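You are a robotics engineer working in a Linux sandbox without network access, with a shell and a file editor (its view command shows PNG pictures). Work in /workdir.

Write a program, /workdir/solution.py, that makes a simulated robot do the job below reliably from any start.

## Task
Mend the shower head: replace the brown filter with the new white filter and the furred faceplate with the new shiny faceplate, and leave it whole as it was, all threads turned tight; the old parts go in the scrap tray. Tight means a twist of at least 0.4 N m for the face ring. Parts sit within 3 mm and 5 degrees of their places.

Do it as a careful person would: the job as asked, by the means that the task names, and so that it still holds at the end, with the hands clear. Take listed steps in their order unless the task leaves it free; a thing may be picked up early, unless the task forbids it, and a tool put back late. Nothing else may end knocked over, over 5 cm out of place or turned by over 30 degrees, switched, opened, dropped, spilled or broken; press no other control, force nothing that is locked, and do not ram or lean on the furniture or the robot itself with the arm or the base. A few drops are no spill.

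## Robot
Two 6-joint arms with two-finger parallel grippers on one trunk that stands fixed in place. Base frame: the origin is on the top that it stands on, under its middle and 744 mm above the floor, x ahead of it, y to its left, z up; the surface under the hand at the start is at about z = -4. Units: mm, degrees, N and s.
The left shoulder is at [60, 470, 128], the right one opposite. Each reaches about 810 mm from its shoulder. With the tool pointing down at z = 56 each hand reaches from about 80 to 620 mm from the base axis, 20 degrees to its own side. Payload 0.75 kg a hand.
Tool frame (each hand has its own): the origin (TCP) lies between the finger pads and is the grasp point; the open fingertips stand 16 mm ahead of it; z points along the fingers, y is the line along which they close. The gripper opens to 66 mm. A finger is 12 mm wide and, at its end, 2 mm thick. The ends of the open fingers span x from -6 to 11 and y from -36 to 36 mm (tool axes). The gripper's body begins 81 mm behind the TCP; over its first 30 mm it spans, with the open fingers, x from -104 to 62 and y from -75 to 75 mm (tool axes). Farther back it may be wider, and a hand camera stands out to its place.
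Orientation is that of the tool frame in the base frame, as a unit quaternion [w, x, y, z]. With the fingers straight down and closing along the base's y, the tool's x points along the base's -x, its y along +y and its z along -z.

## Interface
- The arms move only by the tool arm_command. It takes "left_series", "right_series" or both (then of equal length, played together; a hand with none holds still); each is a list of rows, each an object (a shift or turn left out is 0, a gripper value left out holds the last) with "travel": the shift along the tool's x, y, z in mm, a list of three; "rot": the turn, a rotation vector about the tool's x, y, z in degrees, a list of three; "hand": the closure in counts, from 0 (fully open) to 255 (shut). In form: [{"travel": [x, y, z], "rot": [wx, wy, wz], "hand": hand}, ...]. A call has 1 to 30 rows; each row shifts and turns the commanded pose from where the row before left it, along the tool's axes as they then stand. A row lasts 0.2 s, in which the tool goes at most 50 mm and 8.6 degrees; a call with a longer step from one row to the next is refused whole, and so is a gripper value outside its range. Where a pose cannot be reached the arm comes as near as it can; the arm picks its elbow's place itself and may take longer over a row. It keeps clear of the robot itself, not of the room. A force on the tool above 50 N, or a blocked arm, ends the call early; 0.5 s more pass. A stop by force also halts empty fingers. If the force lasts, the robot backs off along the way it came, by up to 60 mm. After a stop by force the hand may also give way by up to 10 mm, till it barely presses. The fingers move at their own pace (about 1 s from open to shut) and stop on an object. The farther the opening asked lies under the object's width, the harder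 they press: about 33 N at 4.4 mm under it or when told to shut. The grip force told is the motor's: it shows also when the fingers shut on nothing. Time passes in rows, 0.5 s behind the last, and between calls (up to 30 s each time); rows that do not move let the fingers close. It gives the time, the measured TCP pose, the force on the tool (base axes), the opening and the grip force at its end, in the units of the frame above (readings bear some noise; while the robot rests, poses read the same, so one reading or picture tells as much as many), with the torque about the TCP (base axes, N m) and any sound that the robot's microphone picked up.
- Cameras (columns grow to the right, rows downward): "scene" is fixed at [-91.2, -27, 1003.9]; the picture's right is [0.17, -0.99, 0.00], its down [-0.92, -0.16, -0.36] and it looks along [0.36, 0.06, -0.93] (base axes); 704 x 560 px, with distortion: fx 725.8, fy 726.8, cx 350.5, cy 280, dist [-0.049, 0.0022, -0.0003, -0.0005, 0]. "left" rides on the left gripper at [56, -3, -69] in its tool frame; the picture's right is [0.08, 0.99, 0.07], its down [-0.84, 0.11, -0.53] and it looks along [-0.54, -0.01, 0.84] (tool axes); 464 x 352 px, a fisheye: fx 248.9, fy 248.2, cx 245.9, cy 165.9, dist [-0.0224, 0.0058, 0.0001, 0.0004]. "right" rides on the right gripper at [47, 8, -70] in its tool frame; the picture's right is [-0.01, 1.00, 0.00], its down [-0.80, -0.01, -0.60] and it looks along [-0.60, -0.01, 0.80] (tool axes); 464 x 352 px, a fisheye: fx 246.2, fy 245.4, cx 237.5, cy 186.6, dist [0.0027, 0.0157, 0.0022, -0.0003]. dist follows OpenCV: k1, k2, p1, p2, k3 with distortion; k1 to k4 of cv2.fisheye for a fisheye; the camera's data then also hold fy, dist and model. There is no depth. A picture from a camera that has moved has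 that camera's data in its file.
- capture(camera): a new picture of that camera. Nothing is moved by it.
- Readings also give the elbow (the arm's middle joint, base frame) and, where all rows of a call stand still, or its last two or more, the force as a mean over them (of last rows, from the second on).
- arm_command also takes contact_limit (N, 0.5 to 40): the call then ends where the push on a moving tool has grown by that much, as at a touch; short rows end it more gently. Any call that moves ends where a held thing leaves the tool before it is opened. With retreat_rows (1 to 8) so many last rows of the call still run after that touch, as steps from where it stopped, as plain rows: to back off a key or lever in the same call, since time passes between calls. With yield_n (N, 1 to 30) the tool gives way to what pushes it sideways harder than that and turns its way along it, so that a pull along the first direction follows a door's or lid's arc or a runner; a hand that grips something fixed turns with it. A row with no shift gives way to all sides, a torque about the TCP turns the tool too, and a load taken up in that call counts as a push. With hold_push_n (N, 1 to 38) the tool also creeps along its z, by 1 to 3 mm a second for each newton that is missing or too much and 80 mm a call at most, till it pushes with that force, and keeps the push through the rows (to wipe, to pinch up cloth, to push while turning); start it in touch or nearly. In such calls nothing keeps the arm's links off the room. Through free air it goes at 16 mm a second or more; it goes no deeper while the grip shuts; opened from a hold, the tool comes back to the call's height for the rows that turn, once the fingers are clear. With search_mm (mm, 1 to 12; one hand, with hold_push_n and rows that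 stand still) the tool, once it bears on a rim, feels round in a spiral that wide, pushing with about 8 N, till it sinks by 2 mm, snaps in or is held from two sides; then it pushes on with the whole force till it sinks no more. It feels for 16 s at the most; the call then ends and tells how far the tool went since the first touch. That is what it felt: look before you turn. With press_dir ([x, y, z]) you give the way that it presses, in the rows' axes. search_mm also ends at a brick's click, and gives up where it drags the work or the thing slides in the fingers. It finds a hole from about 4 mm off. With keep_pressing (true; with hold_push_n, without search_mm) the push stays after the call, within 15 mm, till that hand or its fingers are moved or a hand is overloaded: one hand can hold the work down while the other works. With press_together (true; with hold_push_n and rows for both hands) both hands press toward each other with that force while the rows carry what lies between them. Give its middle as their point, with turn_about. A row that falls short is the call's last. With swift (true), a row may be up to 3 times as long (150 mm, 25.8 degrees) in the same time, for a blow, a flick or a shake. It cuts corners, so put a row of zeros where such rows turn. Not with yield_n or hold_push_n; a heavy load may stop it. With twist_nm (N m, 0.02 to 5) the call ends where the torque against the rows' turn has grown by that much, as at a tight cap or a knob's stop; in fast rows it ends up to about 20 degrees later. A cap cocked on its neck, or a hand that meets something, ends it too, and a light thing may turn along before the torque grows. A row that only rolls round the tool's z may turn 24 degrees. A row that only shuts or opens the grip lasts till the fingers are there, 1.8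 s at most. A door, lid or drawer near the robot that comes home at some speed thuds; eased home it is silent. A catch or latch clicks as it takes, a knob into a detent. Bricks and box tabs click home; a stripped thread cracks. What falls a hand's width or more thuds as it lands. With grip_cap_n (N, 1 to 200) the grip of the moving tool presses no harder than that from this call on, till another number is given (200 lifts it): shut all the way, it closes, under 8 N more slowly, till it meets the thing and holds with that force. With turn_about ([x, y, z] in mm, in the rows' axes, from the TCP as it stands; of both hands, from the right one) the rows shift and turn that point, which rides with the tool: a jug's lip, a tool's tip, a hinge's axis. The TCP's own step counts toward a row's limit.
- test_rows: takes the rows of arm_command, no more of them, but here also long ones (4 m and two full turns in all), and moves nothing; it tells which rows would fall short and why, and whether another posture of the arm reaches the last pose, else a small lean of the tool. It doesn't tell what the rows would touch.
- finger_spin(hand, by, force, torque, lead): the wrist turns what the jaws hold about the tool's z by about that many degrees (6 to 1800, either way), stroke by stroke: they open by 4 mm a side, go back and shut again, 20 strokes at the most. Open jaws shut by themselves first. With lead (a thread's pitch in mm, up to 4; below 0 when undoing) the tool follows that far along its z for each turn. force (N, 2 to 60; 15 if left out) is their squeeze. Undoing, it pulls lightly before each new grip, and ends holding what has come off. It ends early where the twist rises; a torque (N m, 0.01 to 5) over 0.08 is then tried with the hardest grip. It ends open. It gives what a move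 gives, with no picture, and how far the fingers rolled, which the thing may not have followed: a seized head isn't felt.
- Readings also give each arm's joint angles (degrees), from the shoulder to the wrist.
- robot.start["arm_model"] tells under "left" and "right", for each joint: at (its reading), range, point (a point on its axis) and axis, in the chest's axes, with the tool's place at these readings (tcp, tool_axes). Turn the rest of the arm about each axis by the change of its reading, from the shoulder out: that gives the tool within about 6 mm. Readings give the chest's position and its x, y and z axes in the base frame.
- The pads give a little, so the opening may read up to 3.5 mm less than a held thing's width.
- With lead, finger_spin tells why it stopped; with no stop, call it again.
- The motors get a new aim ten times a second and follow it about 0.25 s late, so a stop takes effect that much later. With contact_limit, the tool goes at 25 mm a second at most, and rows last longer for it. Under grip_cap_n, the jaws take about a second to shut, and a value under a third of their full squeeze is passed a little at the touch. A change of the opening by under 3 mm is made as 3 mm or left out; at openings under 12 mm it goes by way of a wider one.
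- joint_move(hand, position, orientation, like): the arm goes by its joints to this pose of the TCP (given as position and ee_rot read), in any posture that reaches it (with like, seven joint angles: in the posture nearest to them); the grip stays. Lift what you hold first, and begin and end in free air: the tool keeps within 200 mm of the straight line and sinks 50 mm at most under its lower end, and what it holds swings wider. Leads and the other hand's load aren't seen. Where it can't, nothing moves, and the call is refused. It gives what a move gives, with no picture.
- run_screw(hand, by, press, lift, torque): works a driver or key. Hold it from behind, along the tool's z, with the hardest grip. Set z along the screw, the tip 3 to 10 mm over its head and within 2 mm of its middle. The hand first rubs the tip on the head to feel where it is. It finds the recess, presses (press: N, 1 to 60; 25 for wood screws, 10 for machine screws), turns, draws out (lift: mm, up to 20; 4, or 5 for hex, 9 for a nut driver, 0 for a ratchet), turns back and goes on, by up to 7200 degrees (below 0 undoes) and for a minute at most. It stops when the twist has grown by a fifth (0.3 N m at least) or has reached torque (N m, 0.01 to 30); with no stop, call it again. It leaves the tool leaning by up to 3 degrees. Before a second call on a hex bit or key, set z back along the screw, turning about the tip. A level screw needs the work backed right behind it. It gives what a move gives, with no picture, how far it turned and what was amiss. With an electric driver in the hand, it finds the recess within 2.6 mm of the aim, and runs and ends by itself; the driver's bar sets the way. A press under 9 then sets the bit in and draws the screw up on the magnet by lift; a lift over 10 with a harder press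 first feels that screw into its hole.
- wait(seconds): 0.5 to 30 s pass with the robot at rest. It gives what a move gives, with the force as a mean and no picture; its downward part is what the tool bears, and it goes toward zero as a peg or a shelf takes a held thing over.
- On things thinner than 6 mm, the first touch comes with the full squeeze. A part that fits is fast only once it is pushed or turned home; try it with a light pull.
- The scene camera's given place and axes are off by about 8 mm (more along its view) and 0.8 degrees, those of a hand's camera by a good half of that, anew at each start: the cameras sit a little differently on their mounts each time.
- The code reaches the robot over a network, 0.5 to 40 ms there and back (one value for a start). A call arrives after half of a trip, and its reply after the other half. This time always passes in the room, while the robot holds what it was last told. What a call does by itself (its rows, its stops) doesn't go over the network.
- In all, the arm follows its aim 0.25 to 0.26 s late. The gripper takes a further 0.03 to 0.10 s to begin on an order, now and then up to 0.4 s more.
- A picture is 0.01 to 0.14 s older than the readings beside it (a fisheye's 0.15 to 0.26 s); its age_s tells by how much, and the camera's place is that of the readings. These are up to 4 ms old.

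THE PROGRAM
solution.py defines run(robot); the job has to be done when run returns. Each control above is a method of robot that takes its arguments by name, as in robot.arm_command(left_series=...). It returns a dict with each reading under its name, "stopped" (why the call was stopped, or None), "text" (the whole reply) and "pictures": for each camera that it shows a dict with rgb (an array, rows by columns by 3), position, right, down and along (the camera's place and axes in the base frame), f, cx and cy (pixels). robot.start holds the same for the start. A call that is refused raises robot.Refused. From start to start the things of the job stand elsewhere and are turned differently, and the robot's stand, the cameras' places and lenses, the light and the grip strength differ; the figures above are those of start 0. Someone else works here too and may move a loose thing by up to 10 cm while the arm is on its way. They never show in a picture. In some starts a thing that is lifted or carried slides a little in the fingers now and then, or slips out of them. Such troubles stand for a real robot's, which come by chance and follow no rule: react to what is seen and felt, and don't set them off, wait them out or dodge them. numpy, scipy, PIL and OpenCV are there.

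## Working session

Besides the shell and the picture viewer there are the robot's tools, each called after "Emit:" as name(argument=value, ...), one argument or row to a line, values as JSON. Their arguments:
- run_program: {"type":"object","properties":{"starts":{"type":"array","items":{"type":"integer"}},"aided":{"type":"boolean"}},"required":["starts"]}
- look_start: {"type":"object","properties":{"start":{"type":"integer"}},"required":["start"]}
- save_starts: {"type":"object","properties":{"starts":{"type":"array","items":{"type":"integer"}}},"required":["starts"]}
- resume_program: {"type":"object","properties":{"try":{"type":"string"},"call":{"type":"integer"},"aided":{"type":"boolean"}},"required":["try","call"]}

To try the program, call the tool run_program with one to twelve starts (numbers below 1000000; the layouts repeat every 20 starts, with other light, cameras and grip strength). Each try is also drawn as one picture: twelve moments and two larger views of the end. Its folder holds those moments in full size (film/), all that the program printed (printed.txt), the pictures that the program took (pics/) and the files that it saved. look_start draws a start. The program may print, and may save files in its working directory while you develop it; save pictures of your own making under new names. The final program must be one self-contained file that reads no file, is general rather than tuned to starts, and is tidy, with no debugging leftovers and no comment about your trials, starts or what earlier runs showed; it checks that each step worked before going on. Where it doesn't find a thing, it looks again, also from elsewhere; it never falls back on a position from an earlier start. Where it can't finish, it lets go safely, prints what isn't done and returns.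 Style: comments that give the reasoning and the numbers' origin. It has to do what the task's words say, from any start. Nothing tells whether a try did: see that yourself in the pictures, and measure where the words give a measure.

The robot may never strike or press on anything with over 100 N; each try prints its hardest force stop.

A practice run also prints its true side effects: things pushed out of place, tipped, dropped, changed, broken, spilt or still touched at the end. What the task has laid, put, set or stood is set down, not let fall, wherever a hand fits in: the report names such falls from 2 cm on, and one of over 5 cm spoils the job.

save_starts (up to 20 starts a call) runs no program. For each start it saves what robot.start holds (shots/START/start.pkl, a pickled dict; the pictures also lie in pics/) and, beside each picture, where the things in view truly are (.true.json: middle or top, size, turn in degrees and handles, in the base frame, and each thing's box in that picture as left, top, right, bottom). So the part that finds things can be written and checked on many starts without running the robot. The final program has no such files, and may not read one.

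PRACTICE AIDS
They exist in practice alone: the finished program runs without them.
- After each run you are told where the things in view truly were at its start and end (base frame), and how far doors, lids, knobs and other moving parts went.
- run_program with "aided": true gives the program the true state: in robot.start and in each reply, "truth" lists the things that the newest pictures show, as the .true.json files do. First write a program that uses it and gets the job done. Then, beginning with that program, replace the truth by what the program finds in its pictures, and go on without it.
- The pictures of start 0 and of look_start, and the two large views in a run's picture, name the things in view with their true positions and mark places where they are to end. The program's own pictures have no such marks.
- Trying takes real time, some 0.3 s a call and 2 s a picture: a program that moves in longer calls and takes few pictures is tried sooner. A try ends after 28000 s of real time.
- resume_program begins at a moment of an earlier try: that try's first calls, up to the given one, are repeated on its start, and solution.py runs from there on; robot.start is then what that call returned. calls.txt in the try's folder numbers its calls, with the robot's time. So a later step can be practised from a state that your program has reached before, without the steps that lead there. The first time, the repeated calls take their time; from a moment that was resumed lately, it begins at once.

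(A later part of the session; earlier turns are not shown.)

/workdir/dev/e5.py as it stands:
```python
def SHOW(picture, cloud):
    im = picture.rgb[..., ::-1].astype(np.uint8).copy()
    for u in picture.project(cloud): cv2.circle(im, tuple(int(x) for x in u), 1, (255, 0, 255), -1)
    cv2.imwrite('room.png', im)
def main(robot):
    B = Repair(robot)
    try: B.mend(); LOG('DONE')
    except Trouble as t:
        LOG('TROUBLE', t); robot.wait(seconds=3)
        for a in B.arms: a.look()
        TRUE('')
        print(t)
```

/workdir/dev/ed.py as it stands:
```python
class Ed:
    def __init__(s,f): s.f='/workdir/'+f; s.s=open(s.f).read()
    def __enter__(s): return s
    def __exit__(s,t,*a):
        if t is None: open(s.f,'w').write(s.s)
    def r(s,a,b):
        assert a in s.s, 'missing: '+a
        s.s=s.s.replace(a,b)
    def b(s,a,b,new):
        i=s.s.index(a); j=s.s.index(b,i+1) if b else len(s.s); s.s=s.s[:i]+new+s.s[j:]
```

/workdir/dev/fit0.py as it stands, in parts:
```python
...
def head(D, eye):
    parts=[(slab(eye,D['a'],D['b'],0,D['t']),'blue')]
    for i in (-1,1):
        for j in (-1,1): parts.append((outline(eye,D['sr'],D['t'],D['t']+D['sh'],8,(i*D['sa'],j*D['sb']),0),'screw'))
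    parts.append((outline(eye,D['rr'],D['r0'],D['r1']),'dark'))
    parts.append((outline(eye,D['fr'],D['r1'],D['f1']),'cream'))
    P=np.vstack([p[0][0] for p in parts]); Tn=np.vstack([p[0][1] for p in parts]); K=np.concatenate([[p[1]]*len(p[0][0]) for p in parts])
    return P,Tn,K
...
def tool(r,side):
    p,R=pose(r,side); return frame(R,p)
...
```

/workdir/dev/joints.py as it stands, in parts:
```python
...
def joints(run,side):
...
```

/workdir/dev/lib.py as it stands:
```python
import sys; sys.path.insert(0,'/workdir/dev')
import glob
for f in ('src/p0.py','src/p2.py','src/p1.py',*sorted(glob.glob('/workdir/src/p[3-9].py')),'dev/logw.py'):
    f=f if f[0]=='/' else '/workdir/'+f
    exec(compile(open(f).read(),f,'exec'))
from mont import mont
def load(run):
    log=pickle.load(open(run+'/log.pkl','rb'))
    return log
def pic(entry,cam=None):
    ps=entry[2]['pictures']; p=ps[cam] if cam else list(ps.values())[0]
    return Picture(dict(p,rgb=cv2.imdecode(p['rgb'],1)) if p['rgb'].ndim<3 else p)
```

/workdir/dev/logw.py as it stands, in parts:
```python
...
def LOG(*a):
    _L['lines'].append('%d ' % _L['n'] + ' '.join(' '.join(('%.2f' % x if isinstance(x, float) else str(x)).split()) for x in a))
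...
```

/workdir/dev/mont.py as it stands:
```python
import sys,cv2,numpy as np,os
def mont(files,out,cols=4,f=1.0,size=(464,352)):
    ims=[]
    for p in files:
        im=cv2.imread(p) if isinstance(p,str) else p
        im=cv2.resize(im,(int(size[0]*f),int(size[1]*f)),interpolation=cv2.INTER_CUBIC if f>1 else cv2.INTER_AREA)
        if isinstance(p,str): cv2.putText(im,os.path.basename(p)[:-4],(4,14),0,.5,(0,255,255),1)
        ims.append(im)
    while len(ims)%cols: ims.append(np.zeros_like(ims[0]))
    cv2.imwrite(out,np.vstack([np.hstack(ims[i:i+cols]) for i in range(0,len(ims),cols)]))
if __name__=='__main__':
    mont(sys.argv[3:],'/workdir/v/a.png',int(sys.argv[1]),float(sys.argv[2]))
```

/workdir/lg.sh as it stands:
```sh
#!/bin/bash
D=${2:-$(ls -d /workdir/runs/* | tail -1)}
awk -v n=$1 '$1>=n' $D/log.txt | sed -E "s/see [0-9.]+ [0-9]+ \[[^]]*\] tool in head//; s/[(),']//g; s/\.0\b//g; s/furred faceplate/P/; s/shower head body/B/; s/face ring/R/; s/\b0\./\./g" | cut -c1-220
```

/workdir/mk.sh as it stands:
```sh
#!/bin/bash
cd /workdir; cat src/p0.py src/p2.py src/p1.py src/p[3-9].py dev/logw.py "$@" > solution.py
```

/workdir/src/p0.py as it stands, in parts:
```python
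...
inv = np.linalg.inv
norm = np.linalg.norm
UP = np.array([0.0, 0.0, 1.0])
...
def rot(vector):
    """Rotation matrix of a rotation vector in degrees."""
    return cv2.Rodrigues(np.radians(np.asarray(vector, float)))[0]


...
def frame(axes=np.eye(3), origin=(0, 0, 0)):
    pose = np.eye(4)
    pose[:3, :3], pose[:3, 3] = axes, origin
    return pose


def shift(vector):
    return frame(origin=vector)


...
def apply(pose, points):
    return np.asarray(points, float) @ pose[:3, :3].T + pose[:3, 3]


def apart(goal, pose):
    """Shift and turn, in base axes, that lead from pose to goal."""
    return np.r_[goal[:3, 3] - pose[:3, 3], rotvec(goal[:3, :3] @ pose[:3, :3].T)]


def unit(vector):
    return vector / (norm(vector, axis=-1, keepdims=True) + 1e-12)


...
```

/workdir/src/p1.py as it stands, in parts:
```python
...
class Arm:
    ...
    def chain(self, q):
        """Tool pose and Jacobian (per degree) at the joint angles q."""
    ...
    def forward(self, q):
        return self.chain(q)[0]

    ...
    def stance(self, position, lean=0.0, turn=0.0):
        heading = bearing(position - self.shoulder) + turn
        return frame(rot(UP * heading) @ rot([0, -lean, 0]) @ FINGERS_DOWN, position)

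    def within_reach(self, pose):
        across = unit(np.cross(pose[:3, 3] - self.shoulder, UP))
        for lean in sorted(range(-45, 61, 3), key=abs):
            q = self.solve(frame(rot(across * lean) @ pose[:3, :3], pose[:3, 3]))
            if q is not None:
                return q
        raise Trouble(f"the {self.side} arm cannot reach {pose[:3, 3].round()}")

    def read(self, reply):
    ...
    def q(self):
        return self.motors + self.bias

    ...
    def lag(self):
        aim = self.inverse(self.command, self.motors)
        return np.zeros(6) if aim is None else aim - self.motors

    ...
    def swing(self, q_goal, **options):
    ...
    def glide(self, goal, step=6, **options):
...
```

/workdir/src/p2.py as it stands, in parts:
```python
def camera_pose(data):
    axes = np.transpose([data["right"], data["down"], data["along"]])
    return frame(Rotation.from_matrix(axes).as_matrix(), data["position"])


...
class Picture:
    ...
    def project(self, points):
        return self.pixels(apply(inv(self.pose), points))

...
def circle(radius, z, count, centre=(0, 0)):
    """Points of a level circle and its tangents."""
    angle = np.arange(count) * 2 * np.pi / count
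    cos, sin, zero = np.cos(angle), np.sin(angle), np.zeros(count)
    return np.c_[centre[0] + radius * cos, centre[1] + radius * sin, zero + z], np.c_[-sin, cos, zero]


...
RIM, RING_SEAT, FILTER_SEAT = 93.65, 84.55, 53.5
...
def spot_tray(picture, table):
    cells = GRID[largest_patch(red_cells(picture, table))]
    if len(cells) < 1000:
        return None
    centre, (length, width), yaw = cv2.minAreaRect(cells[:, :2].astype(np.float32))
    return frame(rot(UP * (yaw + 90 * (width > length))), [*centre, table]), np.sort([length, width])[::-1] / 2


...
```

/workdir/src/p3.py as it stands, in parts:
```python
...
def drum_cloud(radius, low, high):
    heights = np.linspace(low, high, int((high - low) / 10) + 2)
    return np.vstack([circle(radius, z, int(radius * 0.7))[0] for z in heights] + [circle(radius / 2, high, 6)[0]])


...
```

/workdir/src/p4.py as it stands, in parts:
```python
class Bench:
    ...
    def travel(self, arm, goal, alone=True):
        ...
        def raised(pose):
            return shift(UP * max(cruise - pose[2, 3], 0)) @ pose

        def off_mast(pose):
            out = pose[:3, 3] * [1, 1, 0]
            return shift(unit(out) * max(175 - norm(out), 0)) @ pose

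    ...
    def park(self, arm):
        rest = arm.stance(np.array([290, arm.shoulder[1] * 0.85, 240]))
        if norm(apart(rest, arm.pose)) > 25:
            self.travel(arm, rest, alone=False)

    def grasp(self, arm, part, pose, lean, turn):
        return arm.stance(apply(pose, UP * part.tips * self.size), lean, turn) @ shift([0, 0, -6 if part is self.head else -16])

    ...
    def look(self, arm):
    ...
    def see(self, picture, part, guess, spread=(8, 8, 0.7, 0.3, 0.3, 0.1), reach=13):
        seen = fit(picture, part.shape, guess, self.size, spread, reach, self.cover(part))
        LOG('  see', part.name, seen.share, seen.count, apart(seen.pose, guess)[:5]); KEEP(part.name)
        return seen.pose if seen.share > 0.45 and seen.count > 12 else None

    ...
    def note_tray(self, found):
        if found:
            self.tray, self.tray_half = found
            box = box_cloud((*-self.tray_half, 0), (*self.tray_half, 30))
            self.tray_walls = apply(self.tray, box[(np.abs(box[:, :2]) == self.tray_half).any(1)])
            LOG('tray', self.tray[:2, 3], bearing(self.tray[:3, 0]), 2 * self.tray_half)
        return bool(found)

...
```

View /workdir/start0/pics/000_scene.png

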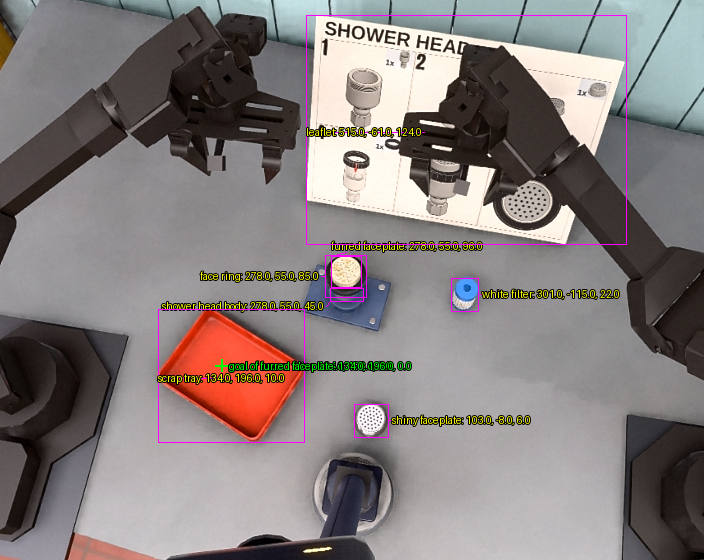

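```bash
cd /workdir && ls runs && cat dev/aid.py dev/t1.py dev/t2.py dev/scale.py dev/joints.py && python3 -c "
import json;print(json.dumps(json.load(open('shots/0/pics/000_scene.true.json'))))" && ./lg.sh 0 runs/013_start2 | grep -vE " see |undo|spot|candidate|fingers" | cut -c1-170
```

```text
002_start0
003_start14
003_start19
003_start9
004_start0
005_start0
006_start0
007_start19
008_start0
009_start0
010_start0
011_start0
012_start0
013_start1
013_start2
013_start3
013_start4
def aid(B, things):
    T = {t['name']: t for t in things}
    b = T['shower head body']; z = T['scrap tray']['foot_top_z'][0]
    B.head.pose = frame(rot(UP * (b['yaw'] + 90)), [*b['centre'][:2], z])
    for p in (B.new_filter, B.new_plate):
        if p.name in T: p.pose = shift([*T[p.name]['centre'][:2], z])
    t = T['scrap tray']; B.tray = frame(rot(UP * t['yaw']), [*t['centre'][:2], z]); B.tray_half = np.array(t['size'][:2]) / 2
    c = box_cloud((*-B.tray_half, 0), (*B.tray_half, 30)); B.tray_walls = apply(B.tray, c[(np.abs(c[:, :2]) == B.tray_half).any(1)])
    t = T['leaflet']; w, d, h = t['size']; F = frame(rot(UP * (t['yaw'] + 90)), [*t['centre'][:2], z])
    B.leaflet = apply(F, [[(u - .5) * d, v * w, u * h] for u in np.linspace(0, 1, 30) for v in np.linspace(-.5, .5, 40)])
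exec(open('/workdir/dev/lib.py').read()); exec(open('/workdir/dev/aid.py').read())
import types,json,time
from scale import scale
for s in range(20):
    st=pickle.load(open(f'shots/{s}/start.pkl','rb')); th=json.load(open(f'shots/{s}/pics/000_scene.true.json'))['things']
    th+=[t for c in ('left','right') for t in json.load(open(f'shots/{s}/pics/000_{c}.true.json'))['things']]
    if not any(t['name']=='scrap tray' for t in th): print(s,'no tray'); continue
    B=Bench(types.SimpleNamespace(start=st)); aid(B,th); B.size=scale(th); _L['lines']=[]; t=time.time()
    B.ring.pose=B.free_spot(); B.old_filter.pose=B.seat(B.old_filter); B.old_plate.pose=B.seat(B.old_plate)
    out=[]
    for p,tg in ((B.ring,B.seat(B.ring)),(B.old_plate,B.tray_spot(1)),(B.new_filter,B.seat(B.new_filter)),(B.new_plate,B.seat(B.new_plate))):
        try:
            pass
        except Trouble as e: LOG(e)
    hold,take=B.plan_pull(); lean = np.degrees(np.arcsin(-take[2, 0]))
    LOG(B.right.solve(hold)[3:].round(), B.left.solve(take)[3:].round(), B.best_grasp(B.left,B.old_filter,B.tray_spot(-1),[lean],30)[0])
    import re
    print(s,'%.0fs'%(time.time()-t),re.sub(r"0 plan|\.\d\d|faceplate|face|filter|[(),']|eft|ight",'',' |'.join(_L['lines'])))
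exec(open('/workdir/dev/lib.py').read())
import json
from scale import scale
ims=[]
for s in range(20):
    st=pickle.load(open(f'shots/{s}/start.pkl','rb')); th=[t for c in ('scene','left','right') for t in json.load(open(f'shots/{s}/pics/000_{c}.true.json'))['things']]
    T={t['name']:t for t in th}; P=Picture(st['pictures']['scene']); _L['dbg']=[]
    h=spot_heads(P,-5); cv2.fillConvexPoly(P.blind,cv2.convexHull(P.project(drum_cloud(36,0,122)+h[0]).astype(np.int32)),1)
    c=spot_leaflet(P,-5); im=P.rgb[...,::-1].astype(np.uint8).copy()
    t=T['leaflet']; w,d,hh=t['size']; F=frame(rot(UP*(t['yaw']+90)),[*t['centre'][:2],-5]); c[:,:2]-=h[0][:2]-T['face ring']['centre'][:2]
    tr=apply(F,[[(u-.5)*d,v*w,u*hh] for u in np.linspace(0,1,30) for v in np.linspace(-.5,.5,40)])
    print(s,'missed %.0f'%cKDTree(c).query(tr)[0].max(),'extra %.0f'%cKDTree(tr).query(c[c[:,2]<50])[0].max(),end=' | ')
import json,numpy as np
def feats(things):
    T={t['name']:t for t in things}
    z0=np.mean([T[n]['foot_top_z'][0] for n in ('white filter','shiny faceplate','leaflet') if n in T])
    b,r,f,w=T['shower head body'],T['face ring'],T['furred faceplate'],T['white filter']
    return [b['size'][0],b['size'][2],*(np.array(b['foot_top_z'])-z0),*r['size'],*(np.array(r['foot_top_z'])-z0),f['size'][0],f['size'][2],*(np.array(f['foot_top_z'])-z0),w['size'][0],w['size'][2]]
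X=np.array([feats(json.load(open(f'/workdir/shots/{s}/pics/000_scene.true.json'))['things']) for s in range(20)])
sc=X.sum(1); sc=sc/sc.mean()*X[:,0].mean()/50
NOM=(X/sc[:,None]).mean(0)
def scale(things): return np.dot(feats(things),NOM)/np.dot(NOM,NOM)
if __name__=='__main__':
    for n,a,b,i in zip('bD bL b0 b1 rD rD2 rH r0 r1 fD fH f0 f1 wD wH'.split(),NOM,(X/sc[:,None]).std(0),range(99)): print(n,a.round(2),b.round(2),np.polyfit(sc,X[:,i],1).round(1),end=' | ')
    print(sc.round(3))
exec(open('/workdir/dev/lib.py').read())
import types
def joints(run,side):
    log=load(run); a=Arm(types.SimpleNamespace(start=log[0][2]),side); out=[]
    for n,(name,kw,r) in enumerate(log):
        if name=='joint_move' and kw['hand']==side: a.command=a.told
        if name=='arm_command' and side+'_series' in kw:
            if r['stopped']: break
            before=a.motors; cs=[]
            for row in kw[side+'_series']:
                a.command=a.command@nudge([*row.get('travel',[0,0,0]),*row.get('rot',[0,0,0])]); cs.append(a.inverse(a.command,cs[-1] if cs else a.motors))
            a.read(r); out.append((n,before,a.motors,np.array(cs)))
    return out
if __name__=='__main__':
    for n,b,m,cs in joints(sys.argv[1],sys.argv[2]):
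        if int(sys.argv[3])<=n<=int(sys.argv[4]): print(n,len(cs),'moved',' '.join('%5.2f'%v for v in (m-b)[:5]),' lag',' '.join('%5.2f'%v for v in (cs[-1]-m)[:5]))
{"time_s": 0.0, "things": [{"name": "white filter", "centre": [301.0, -115.0, 22.0], "size": [33.0, 33.0, 52.0], "yaw": -47.0, "tilt": 0, "foot_top_z": [-4.0, 48.0], "box": [451, 278, 478, 311]}, {"name": "shiny faceplate", "centre": [103.0, -8.0, 6.0], "size": [48.0, 48.0, 19.0], "yaw": 15.0, "tilt": 0, "foot_top_z": [-4.0, 15.0], "box": [354, 404, 388, 437]}, {"name": "face ring", "centre": [278.0, 55.0, 85.0], "size": [56.0, 55.0, 16.0], "yaw": -96.0, "tilt": 0, "foot_top_z": [77.0, 93.0], "box": [325, 255, 366, 297]}, {"name": "furred faceplate", "centre": [278.0, 55.0, 96.0], "size": [48.0, 48.0, 19.0], "yaw": -96.0, "tilt": 0, "foot_top_z": [86.0, 106.0], "box": [331, 256, 361, 287]}, {"name": "scrap", "top": [134.0, 196.0, 0.0], "size": [166.0, 120.0], "yaw": -113.0}, {"name": "leaflet", "centre": [515.0, -61.0, 124.0], "size": [406.0, 186.0, 257.0], "yaw": -92.0, "tilt": 0, "foot_top_z": [-4.0, 253.0], "box": [306, 15, 626, 244]}, {"name": "shower head body", "centre": [278.0, 55.0, 45.0], "size": [48.0, 48.0, 82.0], "yaw": -96.0, "tilt": 0, "foot_top_z": [4.0, 86.0], "box": [330, 288, 363, 301]}, {"name": "scrap tray", "centre": [134.0, 196.0, 10.0], "size": [172.0, 126.0, 28.0], "yaw": -113.0, "tilt": 0, "foot_top_z": [-4.0, 24.0], "box": [158, 309, 304, 442]}]}
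31 calib [.9 .96 .96 .91 .89 .89 .93 .88 .93] [ 1.01 .47 -.02 -2.78 -.39 .83] [220.83 -13.57 -11.82] .963 22.67
53 calib [.92 .93 .94 .85 .91 .96 .88 .91 .9 ] [ .64 .23 .55 -.86 -1.55 1.64] [222.7 -15.02 -11.06] .962 37.27
57 tray [ 89.09 239.18] 78.69 [182.39 113.26]
59 tray [ 77.37 242.53] 77.47 [181.14 138.56]
70 closed R -.93
82 closed R .07
99 closed R -1.23
117 closed R -.23
128 closed R -.93
132 trial [-.24 -.57 6.16]
133 truth [R [222 -15 92] 76 1 B [223 -14 41] -86 0]
142 down R 2 [2.14 1.08 2.5 ] [1.32 .23 9.14]
145 plan P .04 left .00
159 closed P -1.42
167 down P 2 [-.18 -1.92 .92] [-2.01 1.1 14.01]
170 pull plan 18.54
180 hold -2.60 [ 2.78 -1.53 -1.82 -.17 1. -.98] [ .09 -2.34 12.34]
198 closed brown filter -1.71
199 pull 1 [ .19 .34 -.39] -7.25 [ 2.56 -1.25 -1.93]
200 pull 2 [.44 .39 3.57] -11.24 [ 2.58 -1.24 -1.92]
201 pull 3 [.4 .36 7.22] -12.18 [ 2.56 -1.16 -1.93]
203 pull 4 [ .86 .79 12.29] -12.27 [ 2.7 -1.04 -2.01]
205 pull 5 [ 1.33 1.2 20.76] -11.94 [ 2.64 -.83 -2.18]
206 pull 6 [ 1.2 1.41 28.33] -11.33 [ 2.57 -.9 -2.25]
215 down brown filter 6 [ .29 -3.87 -1.07] [ .96 -.57 11.39]
228 plan white filter .00 right .00
238 closed white filter -1.31
261 settle 15 [-.6 -1.28 4.21 .76 .04 -.34]
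262 mouth white filter 0 [ .64 1.23 -8.34]
264 in [ .91 1.57 -3.09] [-2.48 -5.63 3.4 ]
268 SEATED white filter [ .07 1.26 -2.29 -. -.11]
269 truth [white filter [222 -14 70] -177 0 B [223 -14 41] -87 0]
272 home 3 [-.02 -.04 -.49] 4.79
273 home 12 [-.01 -.04 -.6 ] 16.22
274 home 22 [ .09 -.04 -.7 ] 24.81
275 home 32 [ .08 .05 -.72] 35.13
279 SEATED white filter [ .52 1.56 -2.72 -.03 -.12]
280 truth [white filter [223 -14 69] -177 0 B [223 -14 41] -87 0]
285 plan shiny faceplate 3.24 right .00
298 closed shiny faceplate -.72
306 mouth shiny faceplate 0 [ .07 -.44 -7.79]
308 in [-.02 .22 -1.24] [-2.97 -7.29 4.59]
312 SEATED shiny faceplate [-.14 1.56 -1.33 -.26 .03]
313 truth [shiny faceplate [222 -14 91] 69 0 B [223 -14 41] -87 0]
326 closed R .07
336 mouth R 0 [ .25 -.97 -5.83]
338 in [ .52 -.26 -3.36] [-.7 -1.5 3.19]
356 closed R -.23
361 screw 1.63 .12
362 truth [R [223 -13 83] 152 1 B [223 -14 41] -90 1]
378 closed R -1.23
383 screw .75 .14
384 truth [R [223 -12 82] -168 2 B [223 -13 41] -89 2]
400 closed R .07
403 ! arm_command 829.40 {stopped: stopped in row 20 right hand: the torque grew by the amount asked; the commanded pose is now the measured one stopped in row 20 right h
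403 screw .06 -.05
404 truth [R [222 -14 81] 56 0 B [222 -14 41] -90 0]
421 tight [.11 .41 .55 .58 .49 .32 .36 .4 .5 .6 .68 .69 .74 .8 .84 .88 .91]
425 SEATED R [ .04 .42 -.45 .48 .48]
426 truth [R [223 -14 81] 52 0 B [223 -14 41] -90 0]
428 DONE
```

```bash
cd /workdir && cat > dev/sag.py <<'E'
exec(open('/workdir/dev/joints.py').read().split("if __name__")[0])
import glob
rows=[]
for run in sys.argv[1:]:
    log=load(run)
    for side in ('left','right'):
        a=Arm(types.SimpleNamespace(start=log[0][2]),side)
        for n,b,m,cs in joints(run,side):
            pose,J=a.chain(m)
            # horizontal reach of elbow, wrist, tool from shoulder
            out=unit((pose[:3,3]-a.shoulder)*[1,1,0])
            el=(np.array(log[n][2][side+'_elbow'])-a.shoulder)@out
            wr=(pose[:3,3]-200*pose[:3,2]-a.shoulder)@out
            tl=(pose[:3,3]-a.shoulder)@out
            rows.append((run,side,n,m-b,cs[-1]-m,el,wr,tl,J[2]))
for run in sys.argv[1:]:
  for side in ('left','right'):
    s=''
    for j in (1,2,4):
        R=[r for r in rows if r[0]==run and r[1]==side and abs(r[3][j])>1.5]
        A=np.array([[np.sign(r[3][j]),1,r[8][j]] for r in R]); y=np.array([r[4][j] for r in R])
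        x=least_squares(lambda x:A@x-y,np.zeros(3),loss='soft_l1',f_scale=.1).x
        s+=' | j%d %s rms %.2f'%(j,x.round(3),np.median(np.abs(A@x-y)))
    print(run[-7:],side[0],s)
import matplotlib; matplotlib.use('Agg'); import matplotlib.pyplot as plt
E
python3 dev/sag.py runs/013_* runs/012_* 2>&1 | tail -12
```

```text
_start2 r  | j1 [0.45 0.05 0.12] rms 0.10 | j2 [ 0.53 -0.42  0.03] rms 0.11 | j4 [ 0.15 -0.03  0.08] rms 0.17
_start3 l  | j1 [0.57 0.49 0.19] rms 0.16 | j2 [ 0.48 -0.46  0.02] rms 0.17 | j4 [0.1  0.04 0.26] rms 0.16
_start3 r  | j1 [0.55 0.1  0.11] rms 0.15 | j2 [ 0.7  -1.64 -0.17] rms 0.22 | j4 [ 0.18 -0.04  0.02] rms 0.19
_start4 l  | j1 [0.6  0.37 0.18] rms 0.11 | j2 [ 0.46 -0.54  0.01] rms 0.16 | j4 [ 0.04 -0.01  0.1 ] rms 0.13
_start4 r  | j1 [0.49 0.06 0.12] rms 0.15 | j2 [ 0.49 -0.34  0.01] rms 0.15 | j4 [ 0.15 -0.11  0.14] rms 0.08
_start0 l  | j1 [0.56 0.07 0.13] rms 0.16 | j2 [ 0.53 -0.82 -0.04] rms 0.15 | j4 [0.13 0.04 0.1 ] rms 0.15
_start0 r  | j1 [0.62 0.27 0.14] rms 0.18 | j2 [ 0.51 -0.89 -0.06] rms 0.13 | j4 [ 0.06 -0.02  0.12] rms 0.11
Traceback (most recent call last):
  File "/workdir/dev/sag.py", line 25, in <module>
    import matplotlib; matplotlib.use('Agg'); import matplotlib.pyplot as plt
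    ^^^^^^^^^^^^^^^^^
ModuleNotFoundError: No module named 'matplotlib'
```

```bash
cd /workdir && sed -i '$d' dev/sag.py && cat >> dev/sag.py <<'E'
for j in (0,1,2,3,4):
    R=[r for r in rows if abs(r[3][j])>1.5]
    y=np.array([r[4][j] for r in R])
    for name,f in (('const',lambda r:[]),('J',lambda r:[r[8][j]]),('J,fr',lambda r:[r[8][j],np.sign(r[3][j])*abs(r[8][1])]),('all',lambda r:[r[5]/100,r[6]/100,r[7]/100]),('all,fr',lambda r:[r[5]/100,r[6]/100,r[7]/100,np.sign(r[3][j])*r[6]/100])):
        A=np.array([[np.sign(r[3][j]),1,*f(r)] for r in R])
        x=least_squares(lambda x:A@x-y,np.zeros(A.shape[1]),loss='soft_l1',f_scale=.1).x
        print(j,name,len(R),x.round(3).tolist(),'%.3f %.3f'%(np.median(np.abs(A@x-y)),np.percentile(np.abs(A@x-y),90)))
E
python3 dev/sag.py runs/013_* runs/012_* 2>&1 | tail -25; python3 dev/joints.py runs/013_start2 right 240 264
```

```text
0 const 155 [0.283, -0.005] 0.088 0.226
0 J 155 [0.283, -0.005, 0.0] 0.088 0.226
0 J,fr 155 [0.374, 0.008, 0.0, -0.013] 0.087 0.206
0 all 155 [0.281, 0.646, 0.214, -0.181, -0.038] 0.087 0.227
0 all,fr 155 [0.386, 0.341, 0.105, -0.089, -0.021, -0.026] 0.081 0.207
1 const 292 [0.385, -0.706] 0.227 0.635
1 J 292 [0.517, 0.16, 0.136] 0.172 0.412
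1 J,fr 292 [0.013, 0.235, 0.158, 0.081] 0.130 0.324
1 all 292 [0.563, -0.258, -0.218, -0.052, -0.034] 0.149 0.383
1 all,fr 292 [0.01, 0.399, 0.049, -0.255, -0.088, 0.147] 0.114 0.289
2 const 400 [0.502, -0.578] 0.160 0.435
2 J 400 [0.506, -0.72, -0.027] 0.155 0.428
2 J,fr 400 [0.473, -0.719, -0.027, 0.005] 0.155 0.427
2 all 400 [0.5, -0.505, 0.01, -0.07, 0.045] 0.155 0.430
2 all,fr 400 [0.425, -0.463, 0.018, -0.08, 0.043, 0.02] 0.153 0.438
3 const 37 [0.116, 0.027] 0.133 0.311
3 J 37 [0.105, 0.025, 0.118] 0.134 0.330
3 J,fr 37 [0.41, 0.021, 0.152, -0.041] 0.131 0.293
3 all 37 [0.107, -0.474, -0.115, 0.098, 0.058] 0.126 0.330
3 all,fr 37 [0.198, -0.486, -0.118, 0.094, 0.065, -0.024] 0.115 0.349
4 const 434 [0.115, -0.037] 0.160 0.439
4 J 434 [0.109, -0.002, 0.121] 0.158 0.411
4 J,fr 434 [0.042, -0.003, 0.123, 0.009] 0.151 0.417
4 all 434 [0.106, -0.102, -0.012, 0.212, -0.184] 0.149 0.416
4 all,fr 434 [0.061, -0.13, -0.022, 0.223, -0.186, 0.011] 0.149 0.409
240 15 moved 19.32 42.32 -52.74  0.25 10.63  lag  0.18  0.00 -2.05  0.09  0.59
242 6 moved  0.08  0.14  3.21 -0.41 -3.35  lag  0.25 -1.33  0.11 -0.02 -0.25
244 5 moved  0.00  0.04  2.54  0.22 -2.88  lag -0.04 -1.23  0.30 -0.00 -0.39
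246 3 moved -0.04  0.88 -0.03  0.02  0.39  lag -0.37 -0.76 -0.31  0.05 -0.14
247 3 moved -0.13  0.00 -0.00  0.03 -0.15  lag -0.26 -1.62 -0.52 -0.08 -0.21
248 3 moved -0.01 -0.02  0.04  0.10 -0.08  lag  0.39 -1.66 -0.56 -0.15  0.10
249 3 moved  0.08  0.02 -0.02 -0.03  0.57  lag  0.33 -1.75 -0.52 -0.03 -0.24
250 3 moved -0.02 -0.10  0.13 -0.23 -0.56  lag -0.34 -1.70 -0.66  0.17 -0.15
251 3 moved  0.23 -0.04  0.06  0.00 -0.02  lag  0.24 -1.65 -0.59 -0.06 -0.28
252 3 moved -0.08  0.07 -0.12 -0.07 -0.04  lag -0.40 -1.73 -0.41  0.01 -0.36
253 3 moved  0.05  0.01  0.01 -0.09  0.46  lag -0.40 -1.62 -0.56  0.03 -0.08
254 3 moved -0.05 -0.04  0.06 -0.04 -0.68  lag -0.29 -1.66 -0.58 -0.02  0.03
255 3 moved  0.01  0.00  0.00  0.01  0.40  lag -0.01 -1.65 -0.53 -0.07  0.08
256 3 moved -0.02  0.01  0.00 -0.07 -0.10  lag  0.02 -1.71 -0.54  0.01 -0.32
257 3 moved  0.12  0.07 -0.14 -0.00 -0.35  lag  0.34 -1.85 -0.40 -0.05  0.03
258 3 moved -0.19 -0.05  0.08  0.04  0.65  lag -0.21 -1.63 -0.62 -0.09  0.04
259 3 moved  0.15  0.01 -0.04 -0.13 -0.58  lag  0.28 -1.65 -0.51  0.08  0.04
260 3 moved  0.03 -0.03  0.09  0.01  0.35  lag -0.02 -1.67 -0.62 -0.06  0.23
261 3 moved -0.04 -0.04  0.06  0.02 -0.59  lag  0.04 -1.74 -0.58 -0.08  0.20
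262 5 moved -0.09 -0.18  2.04  0.19 -2.41  lag -0.28 -1.61  0.26  0.16 -0.06
263 14 moved -0.03  1.17  3.99  0.07 -5.32  lag  0.03 -0.44  0.79  0.06 -0.62
264 6 moved -0.02  0.42 -0.10  0.01  0.09  lag  0.02 -0.20 -0.19 -0.06 -0.07
```

```bash
cd /workdir && cat > /tmp/e.py <<'E'
import sys; sys.path.insert(0,'dev')
from ed import Ed
with Ed('src/p1.py') as e:
    e.r('''    FRICTION = np.array([0.29, 0.7, 0.46, 0.15, 0.1, 0.37])
    SAG = np.array([0, -1.0, -0.5, 0.07, 0, 0])
''','''    FRICTION = np.array([0.29, 0.05, 0.48, 0.13, 0.1, 0.37])
    SAG = np.array([0, 0.23, -0.55, 0.03, 0, 0])
    DROOP = np.array([0, 0.158, 0, 0, 0.12, 0])
''')
    e.r('''            poses.append(self.forward(aim - self.bias + self.sag + sense * (self.friction + boost)))''',
        '''            poses.append(self.forward(aim - self.bias + self.lead(aim, sense) + sense * boost))''')
    e.r('''    def regain_command(self):''','''    def lead(self, q, sense):
        droop = self.DROOP * self.chain(q)[1][2]
        return self.sag + droop + sense * np.maximum(self.friction + np.abs(droop) / 2, 0.05)

    def regain_command(self):''')
    e.r('''            self.friction = np.maximum(self.friction + 0.1 * short * sense, 0.05)''','''            self.friction += 0.1 * short * sense''')
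    e.r('''            boost = np.where(np.abs(self.q - before) < 0.03, np.minimum(boost + 0.06 * (step != 0), 0.3), boost / 2)
        if i > 12: LOG('   settle', i, apart(goal, self.pose))''','''            short = (before + step - self.q) * np.sign(step)
            boost = np.clip(boost + np.clip(short / 2, -0.2, 0.1), 0, 0.5)
        LOG('   settle', i, tries, apart(goal, self.pose))''')
    e.r('''        before, after = self.lag(), self.sag + torque / self.STIFFNESS
        after[1] += self.friction[1] * np.sign(torque[1])
''','''        before, after = self.lag(), self.lead(self.q, np.sign(torque) * [0, 1, 0, 0, 0, 0]) + torque / self.STIFFNESS
''')
with Ed('src/p3.py') as e:
    e.r('''MAST = np.vstack([drum_cloud(57, -10, 30), drum_cloud(28, 30, 520)])''','''MAST = np.vstack([drum_cloud(57, -10, 30), drum_cloud(28, 30, 520)])''')
with Ed('src/p4.py') as e:
    e.r('''        return arm.stance(apply(pose, UP * part.tips * self.size), lean, turn) @ shift([0, 0, -6 if part is self.head else -16])
''','''        if part is self.head:
            return arm.stance(apply(pose, UP * part.tips * self.size), lean, turn) @ shift([0, 0, -6])
        slope = np.sin(np.radians(lean))
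        corner = max(11 * slope, -6 * slope) - 8 * slope ** 2
        return arm.stance(apply(pose, UP * (part.tips * self.size + corner)), lean, turn) @ shift([-8 * slope, 0, -16])
''')
E
python3 /tmp/e.py && python3 - <<'E'
exec(open('/workdir/dev/lib.py').read())
import types
st=pickle.load(open('shots/0/start.pkl','rb')); B=Bench(types.SimpleNamespace(start=st))
for lean in (-30,-15,0,15,30):
    t=B.grasp(B.left,B.old_filter,shift([300,0,0]),lean,0); print(lean, apply(t,[[-6,0,16],[11,0,16],[0,0,0]]).round(1).tolist())
E
python3 dev/mont.py 2 1 runs/013_start2/room.png $(ls runs/013_start2/pics/*left*.png | sed -n '3p') $(ls runs/013_start2/pics/*right*.png | sed -n '4p') $(ls runs/013_start2/pics/*right*.png | sed -n '8p')
```

```text
-30 [[300.8, -1.5, 44.5], [294.1, 11.6, 53.0], [302.1, -4.0, 61.4]]
-15 [[301.7, -3.4, 44.5], [294.3, 11.2, 48.9], [301.0, -1.9, 61.5]]
0 [[302.7, -5.3, 44.5], [295.0, 9.8, 44.5], [300.0, 0.0, 60.5]]
15 [[303.5, -6.9, 48.9], [296.1, 7.7, 44.5], [299.0, 1.9, 62.8]]
30 [[303.9, -7.7, 53.0], [297.2, 5.4, 44.5], [297.9, 4.0, 63.9]]
```

View /workdir/v/a.png

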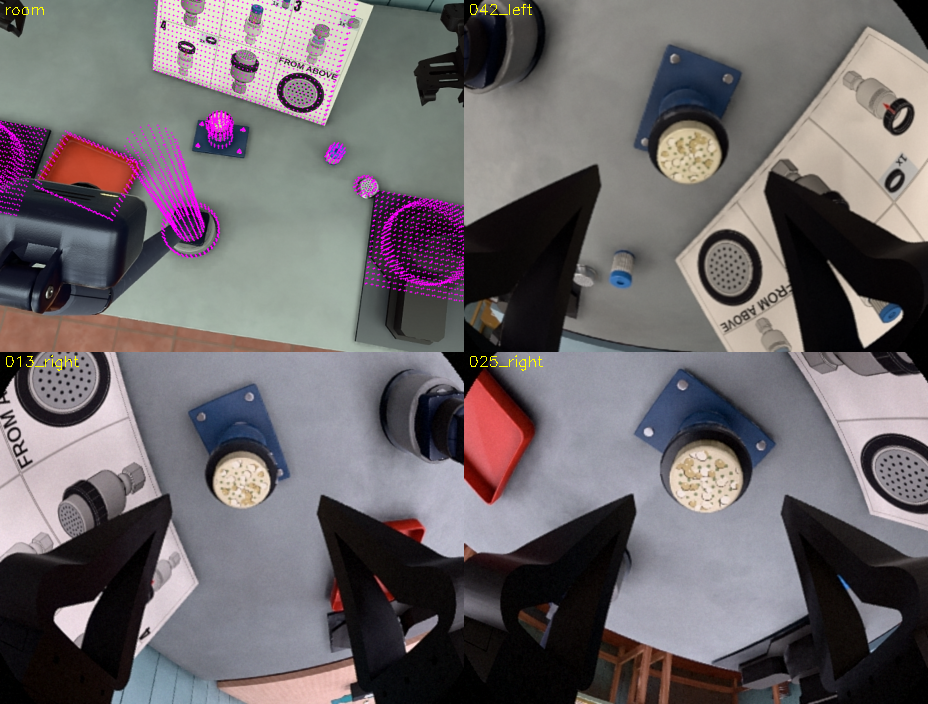

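```bash
cd /workdir && python3 - <<'E'
exec(open('/workdir/dev/lib.py').read())
ims=[]
for run in ('runs/013_start2','runs/013_start3','runs/013_start4'):
    log=load(run); c=[]
    for n,e in enumerate(log):
        if e[0]=='capture' and e[1]['camera']!='scene':
            p=list(e[2]['pictures'].values())[0]; pose=camera_pose(p); q=apply(inv(pose),[0,0,150]); c.append((np.degrees(np.arccos(q[2]/norm(q))),n))
    for a,n in sorted(c)[:2]:
        P=pic(log[n]); im=P.rgb[...,::-1].astype(np.uint8).copy()
        for r,z in ((57,0),(57,50),(57,100),(28,150),(28,200),(28,250)):
            for u in P.project(circle(r,z,30)[0]): cv2.circle(im,tuple(int(x) for x in u),1,(255,0,255),-1)
        f='v/m_%s_%d.png'%(run[-1],n); cv2.imwrite(f,im); ims.append(f)
import os; os.system('python3 dev/mont.py 3 1 '+' '.join(ims))
E
```

```text
(no output)
```

View /workdir/v/a.png

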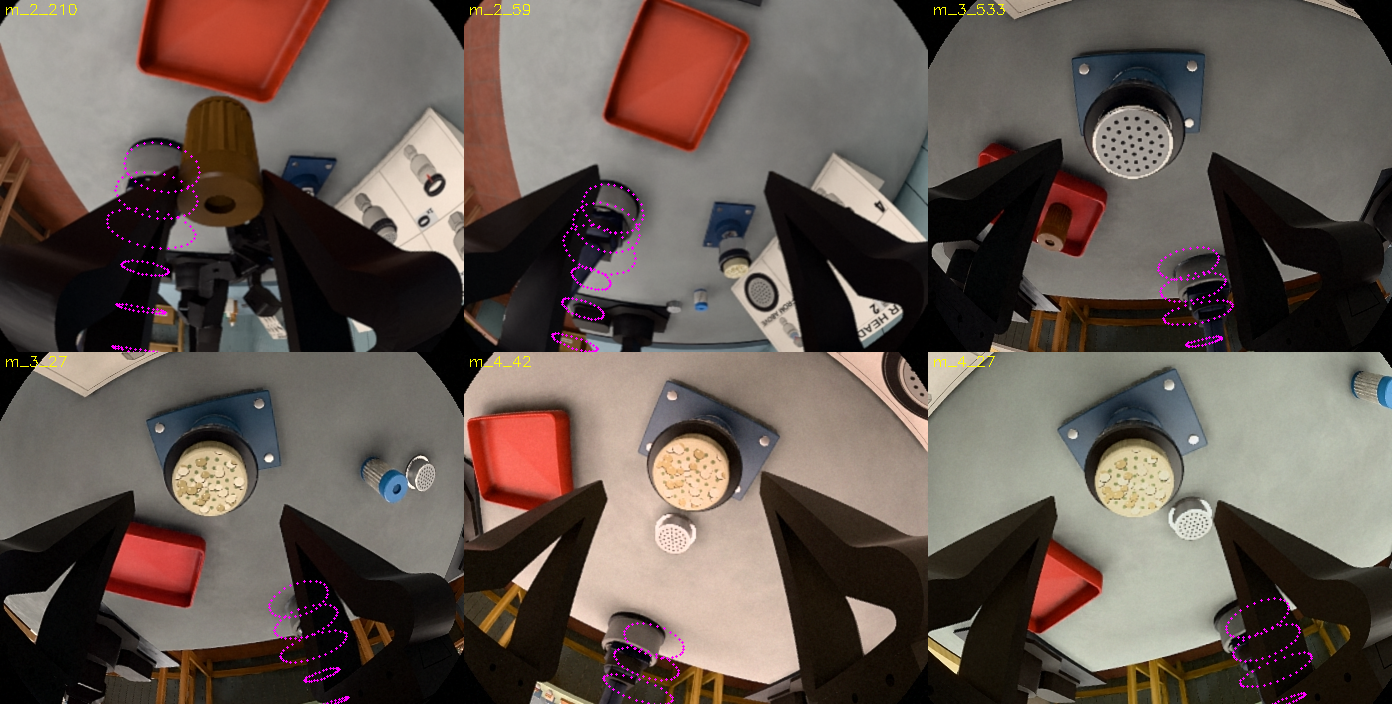

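```bash
cd /workdir && python3 - <<'E'
exec(open('/workdir/dev/lib.py').read())
ims=[]
M=np.vstack([drum_cloud(53, -10, 45), drum_cloud(38, 45, 100), drum_cloud(20, 100, 450) @ [[1,0,0],[0,1,0],[-0.2,0,1]]+[15,0,0]])
for s in (0,2,3,4,7,9):
    st=pickle.load(open(f'shots/{s}/start.pkl','rb')); P=Picture(st['pictures']['scene']); im=P.rgb[...,::-1].astype(np.uint8).copy(); print(P.pose[:3,3])
    for u in P.project(M[::3]): cv2.circle(im,tuple(int(x) for x in u),1,(255,0,255),-1)
    c=int(np.clip(P.project([0,0,0])[0]-200,0,304)); f='v/m_%s.png'%s; cv2.imwrite(f,im[200:,c:c+400]); ims.append(f)
import os; os.system('python3 dev/mont.py 3 1 '+' '.join(ims))
E
```

```text
[ -91.2  -27.  1003.9]
[-149.2 -124.4  996.4]
[-37.3 118.8 942.5]
[ 44.  -22.5 974.6]
[ -66.3 -122.6  983.9]
[-151.4 -182.8  875. ]
```

View /workdir/v/a.png

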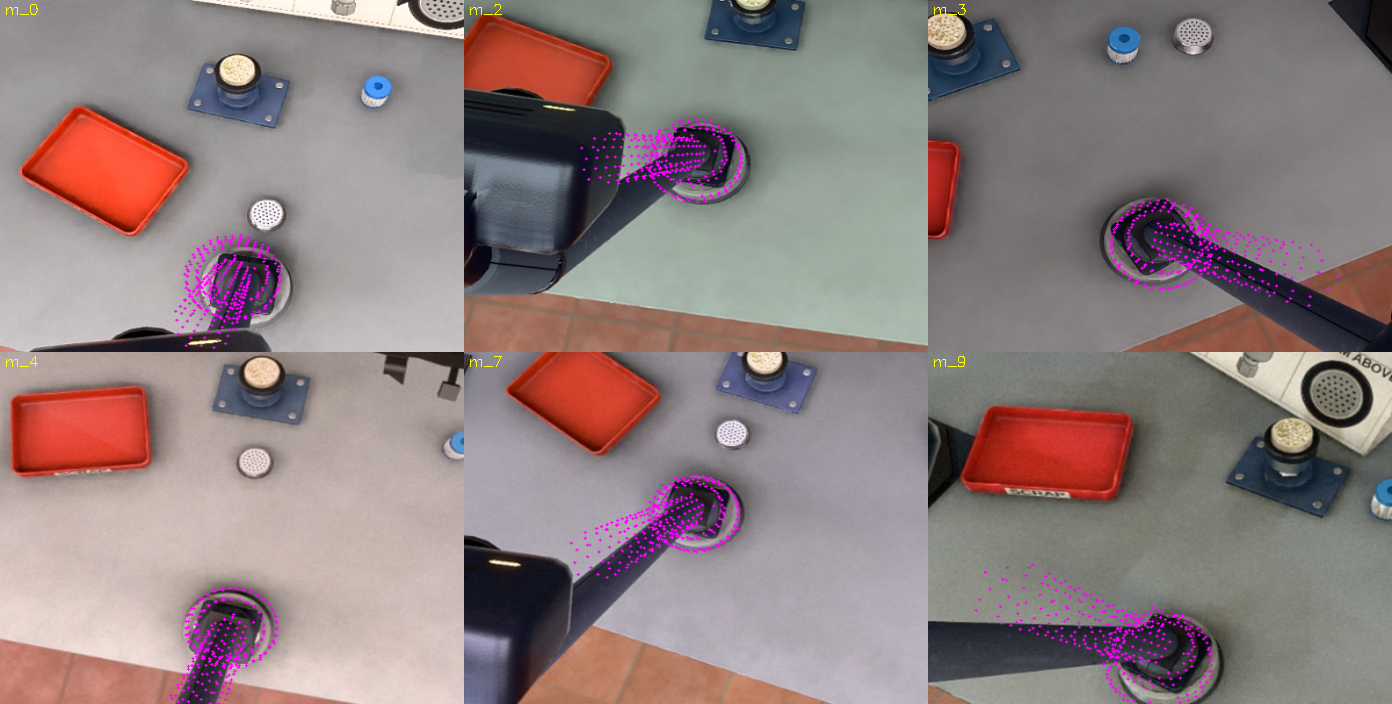

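```bash
cd /workdir && cat > /tmp/e.py <<'E'
import sys; sys.path.insert(0,'dev')
from ed import Ed
with Ed('src/p3.py') as e:
    e.r('''MAST = np.vstack([drum_cloud(57, -10, 30), drum_cloud(28, 30, 520)])''',
        '''MAST = np.vstack([drum_cloud(55, -10, 45), drum_cloud(40, 45, 100), apply(frame(rot([0, -16, 0]), UP * 90), drum_cloud(22, 0, 400))])''')
with Ed('src/p4.py') as e:
    e.b('''        def off_mast(pose):''','''    def park(''','''        if arm.pose[2, 3] < cruise - 8:
            arm.glide(arm.forward(arm.within_reach(raised(arm.pose))), step=15)
        q = arm.within_reach(raised(goal))
        if norm(apart(arm.forward(q), arm.pose)) > 9:
            arm.swing(q)

''')
    e.r('''            view[:2] *= max(1, 165 / norm(view[:2]))
''','')
    e.b('''                out = unit(unit((middle''','''                if self.note_tray(spot_tray(arm.look()''','''                self.travel(arm, arm.stance(middle + UP * 270))
''')
    e.r('41.6, 6.5, RIM','41.6, 6, RIM'); e.r('34, 44.5, FILTER','34, 43.5, FILTER')
with Ed('src/p5.py') as e:
    e.r('''        for depth in (2, 6, 10, 14):
            arm.glide(shift(UP * -depth) @ tool, step=3, free=False)
            if arm.pose[2, 3] > tool[2, 3] - depth + 2.5:''','''        for depth in range(0, 16, 3):
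            arm.glide(shift(UP * -depth) @ tool, step=3, free=False)
            LOG('  lower', depth, apart(arm.pose, tool)[:3], arm.force)
            if arm.pose[2, 3] > tool[2, 3] - depth + 2.0:''')
    e.r('''        holder.glide(shift(UP * 45) @ hold, step=10)
''','''        holder.glide(shift(UP * 45) @ hold, step=10)
        self.see(holder.look(), part, part.pose, (4, 4, 4, 0.3, 0.3, 0.1))
        self.see(holder.look(), self.head, self.head.pose, (4, 4, 4, 0.3, 0.3, 0.1))
''')
E
python3 /tmp/e.py && ./mk.sh dev/e5.py
```

```text
(no output)
```

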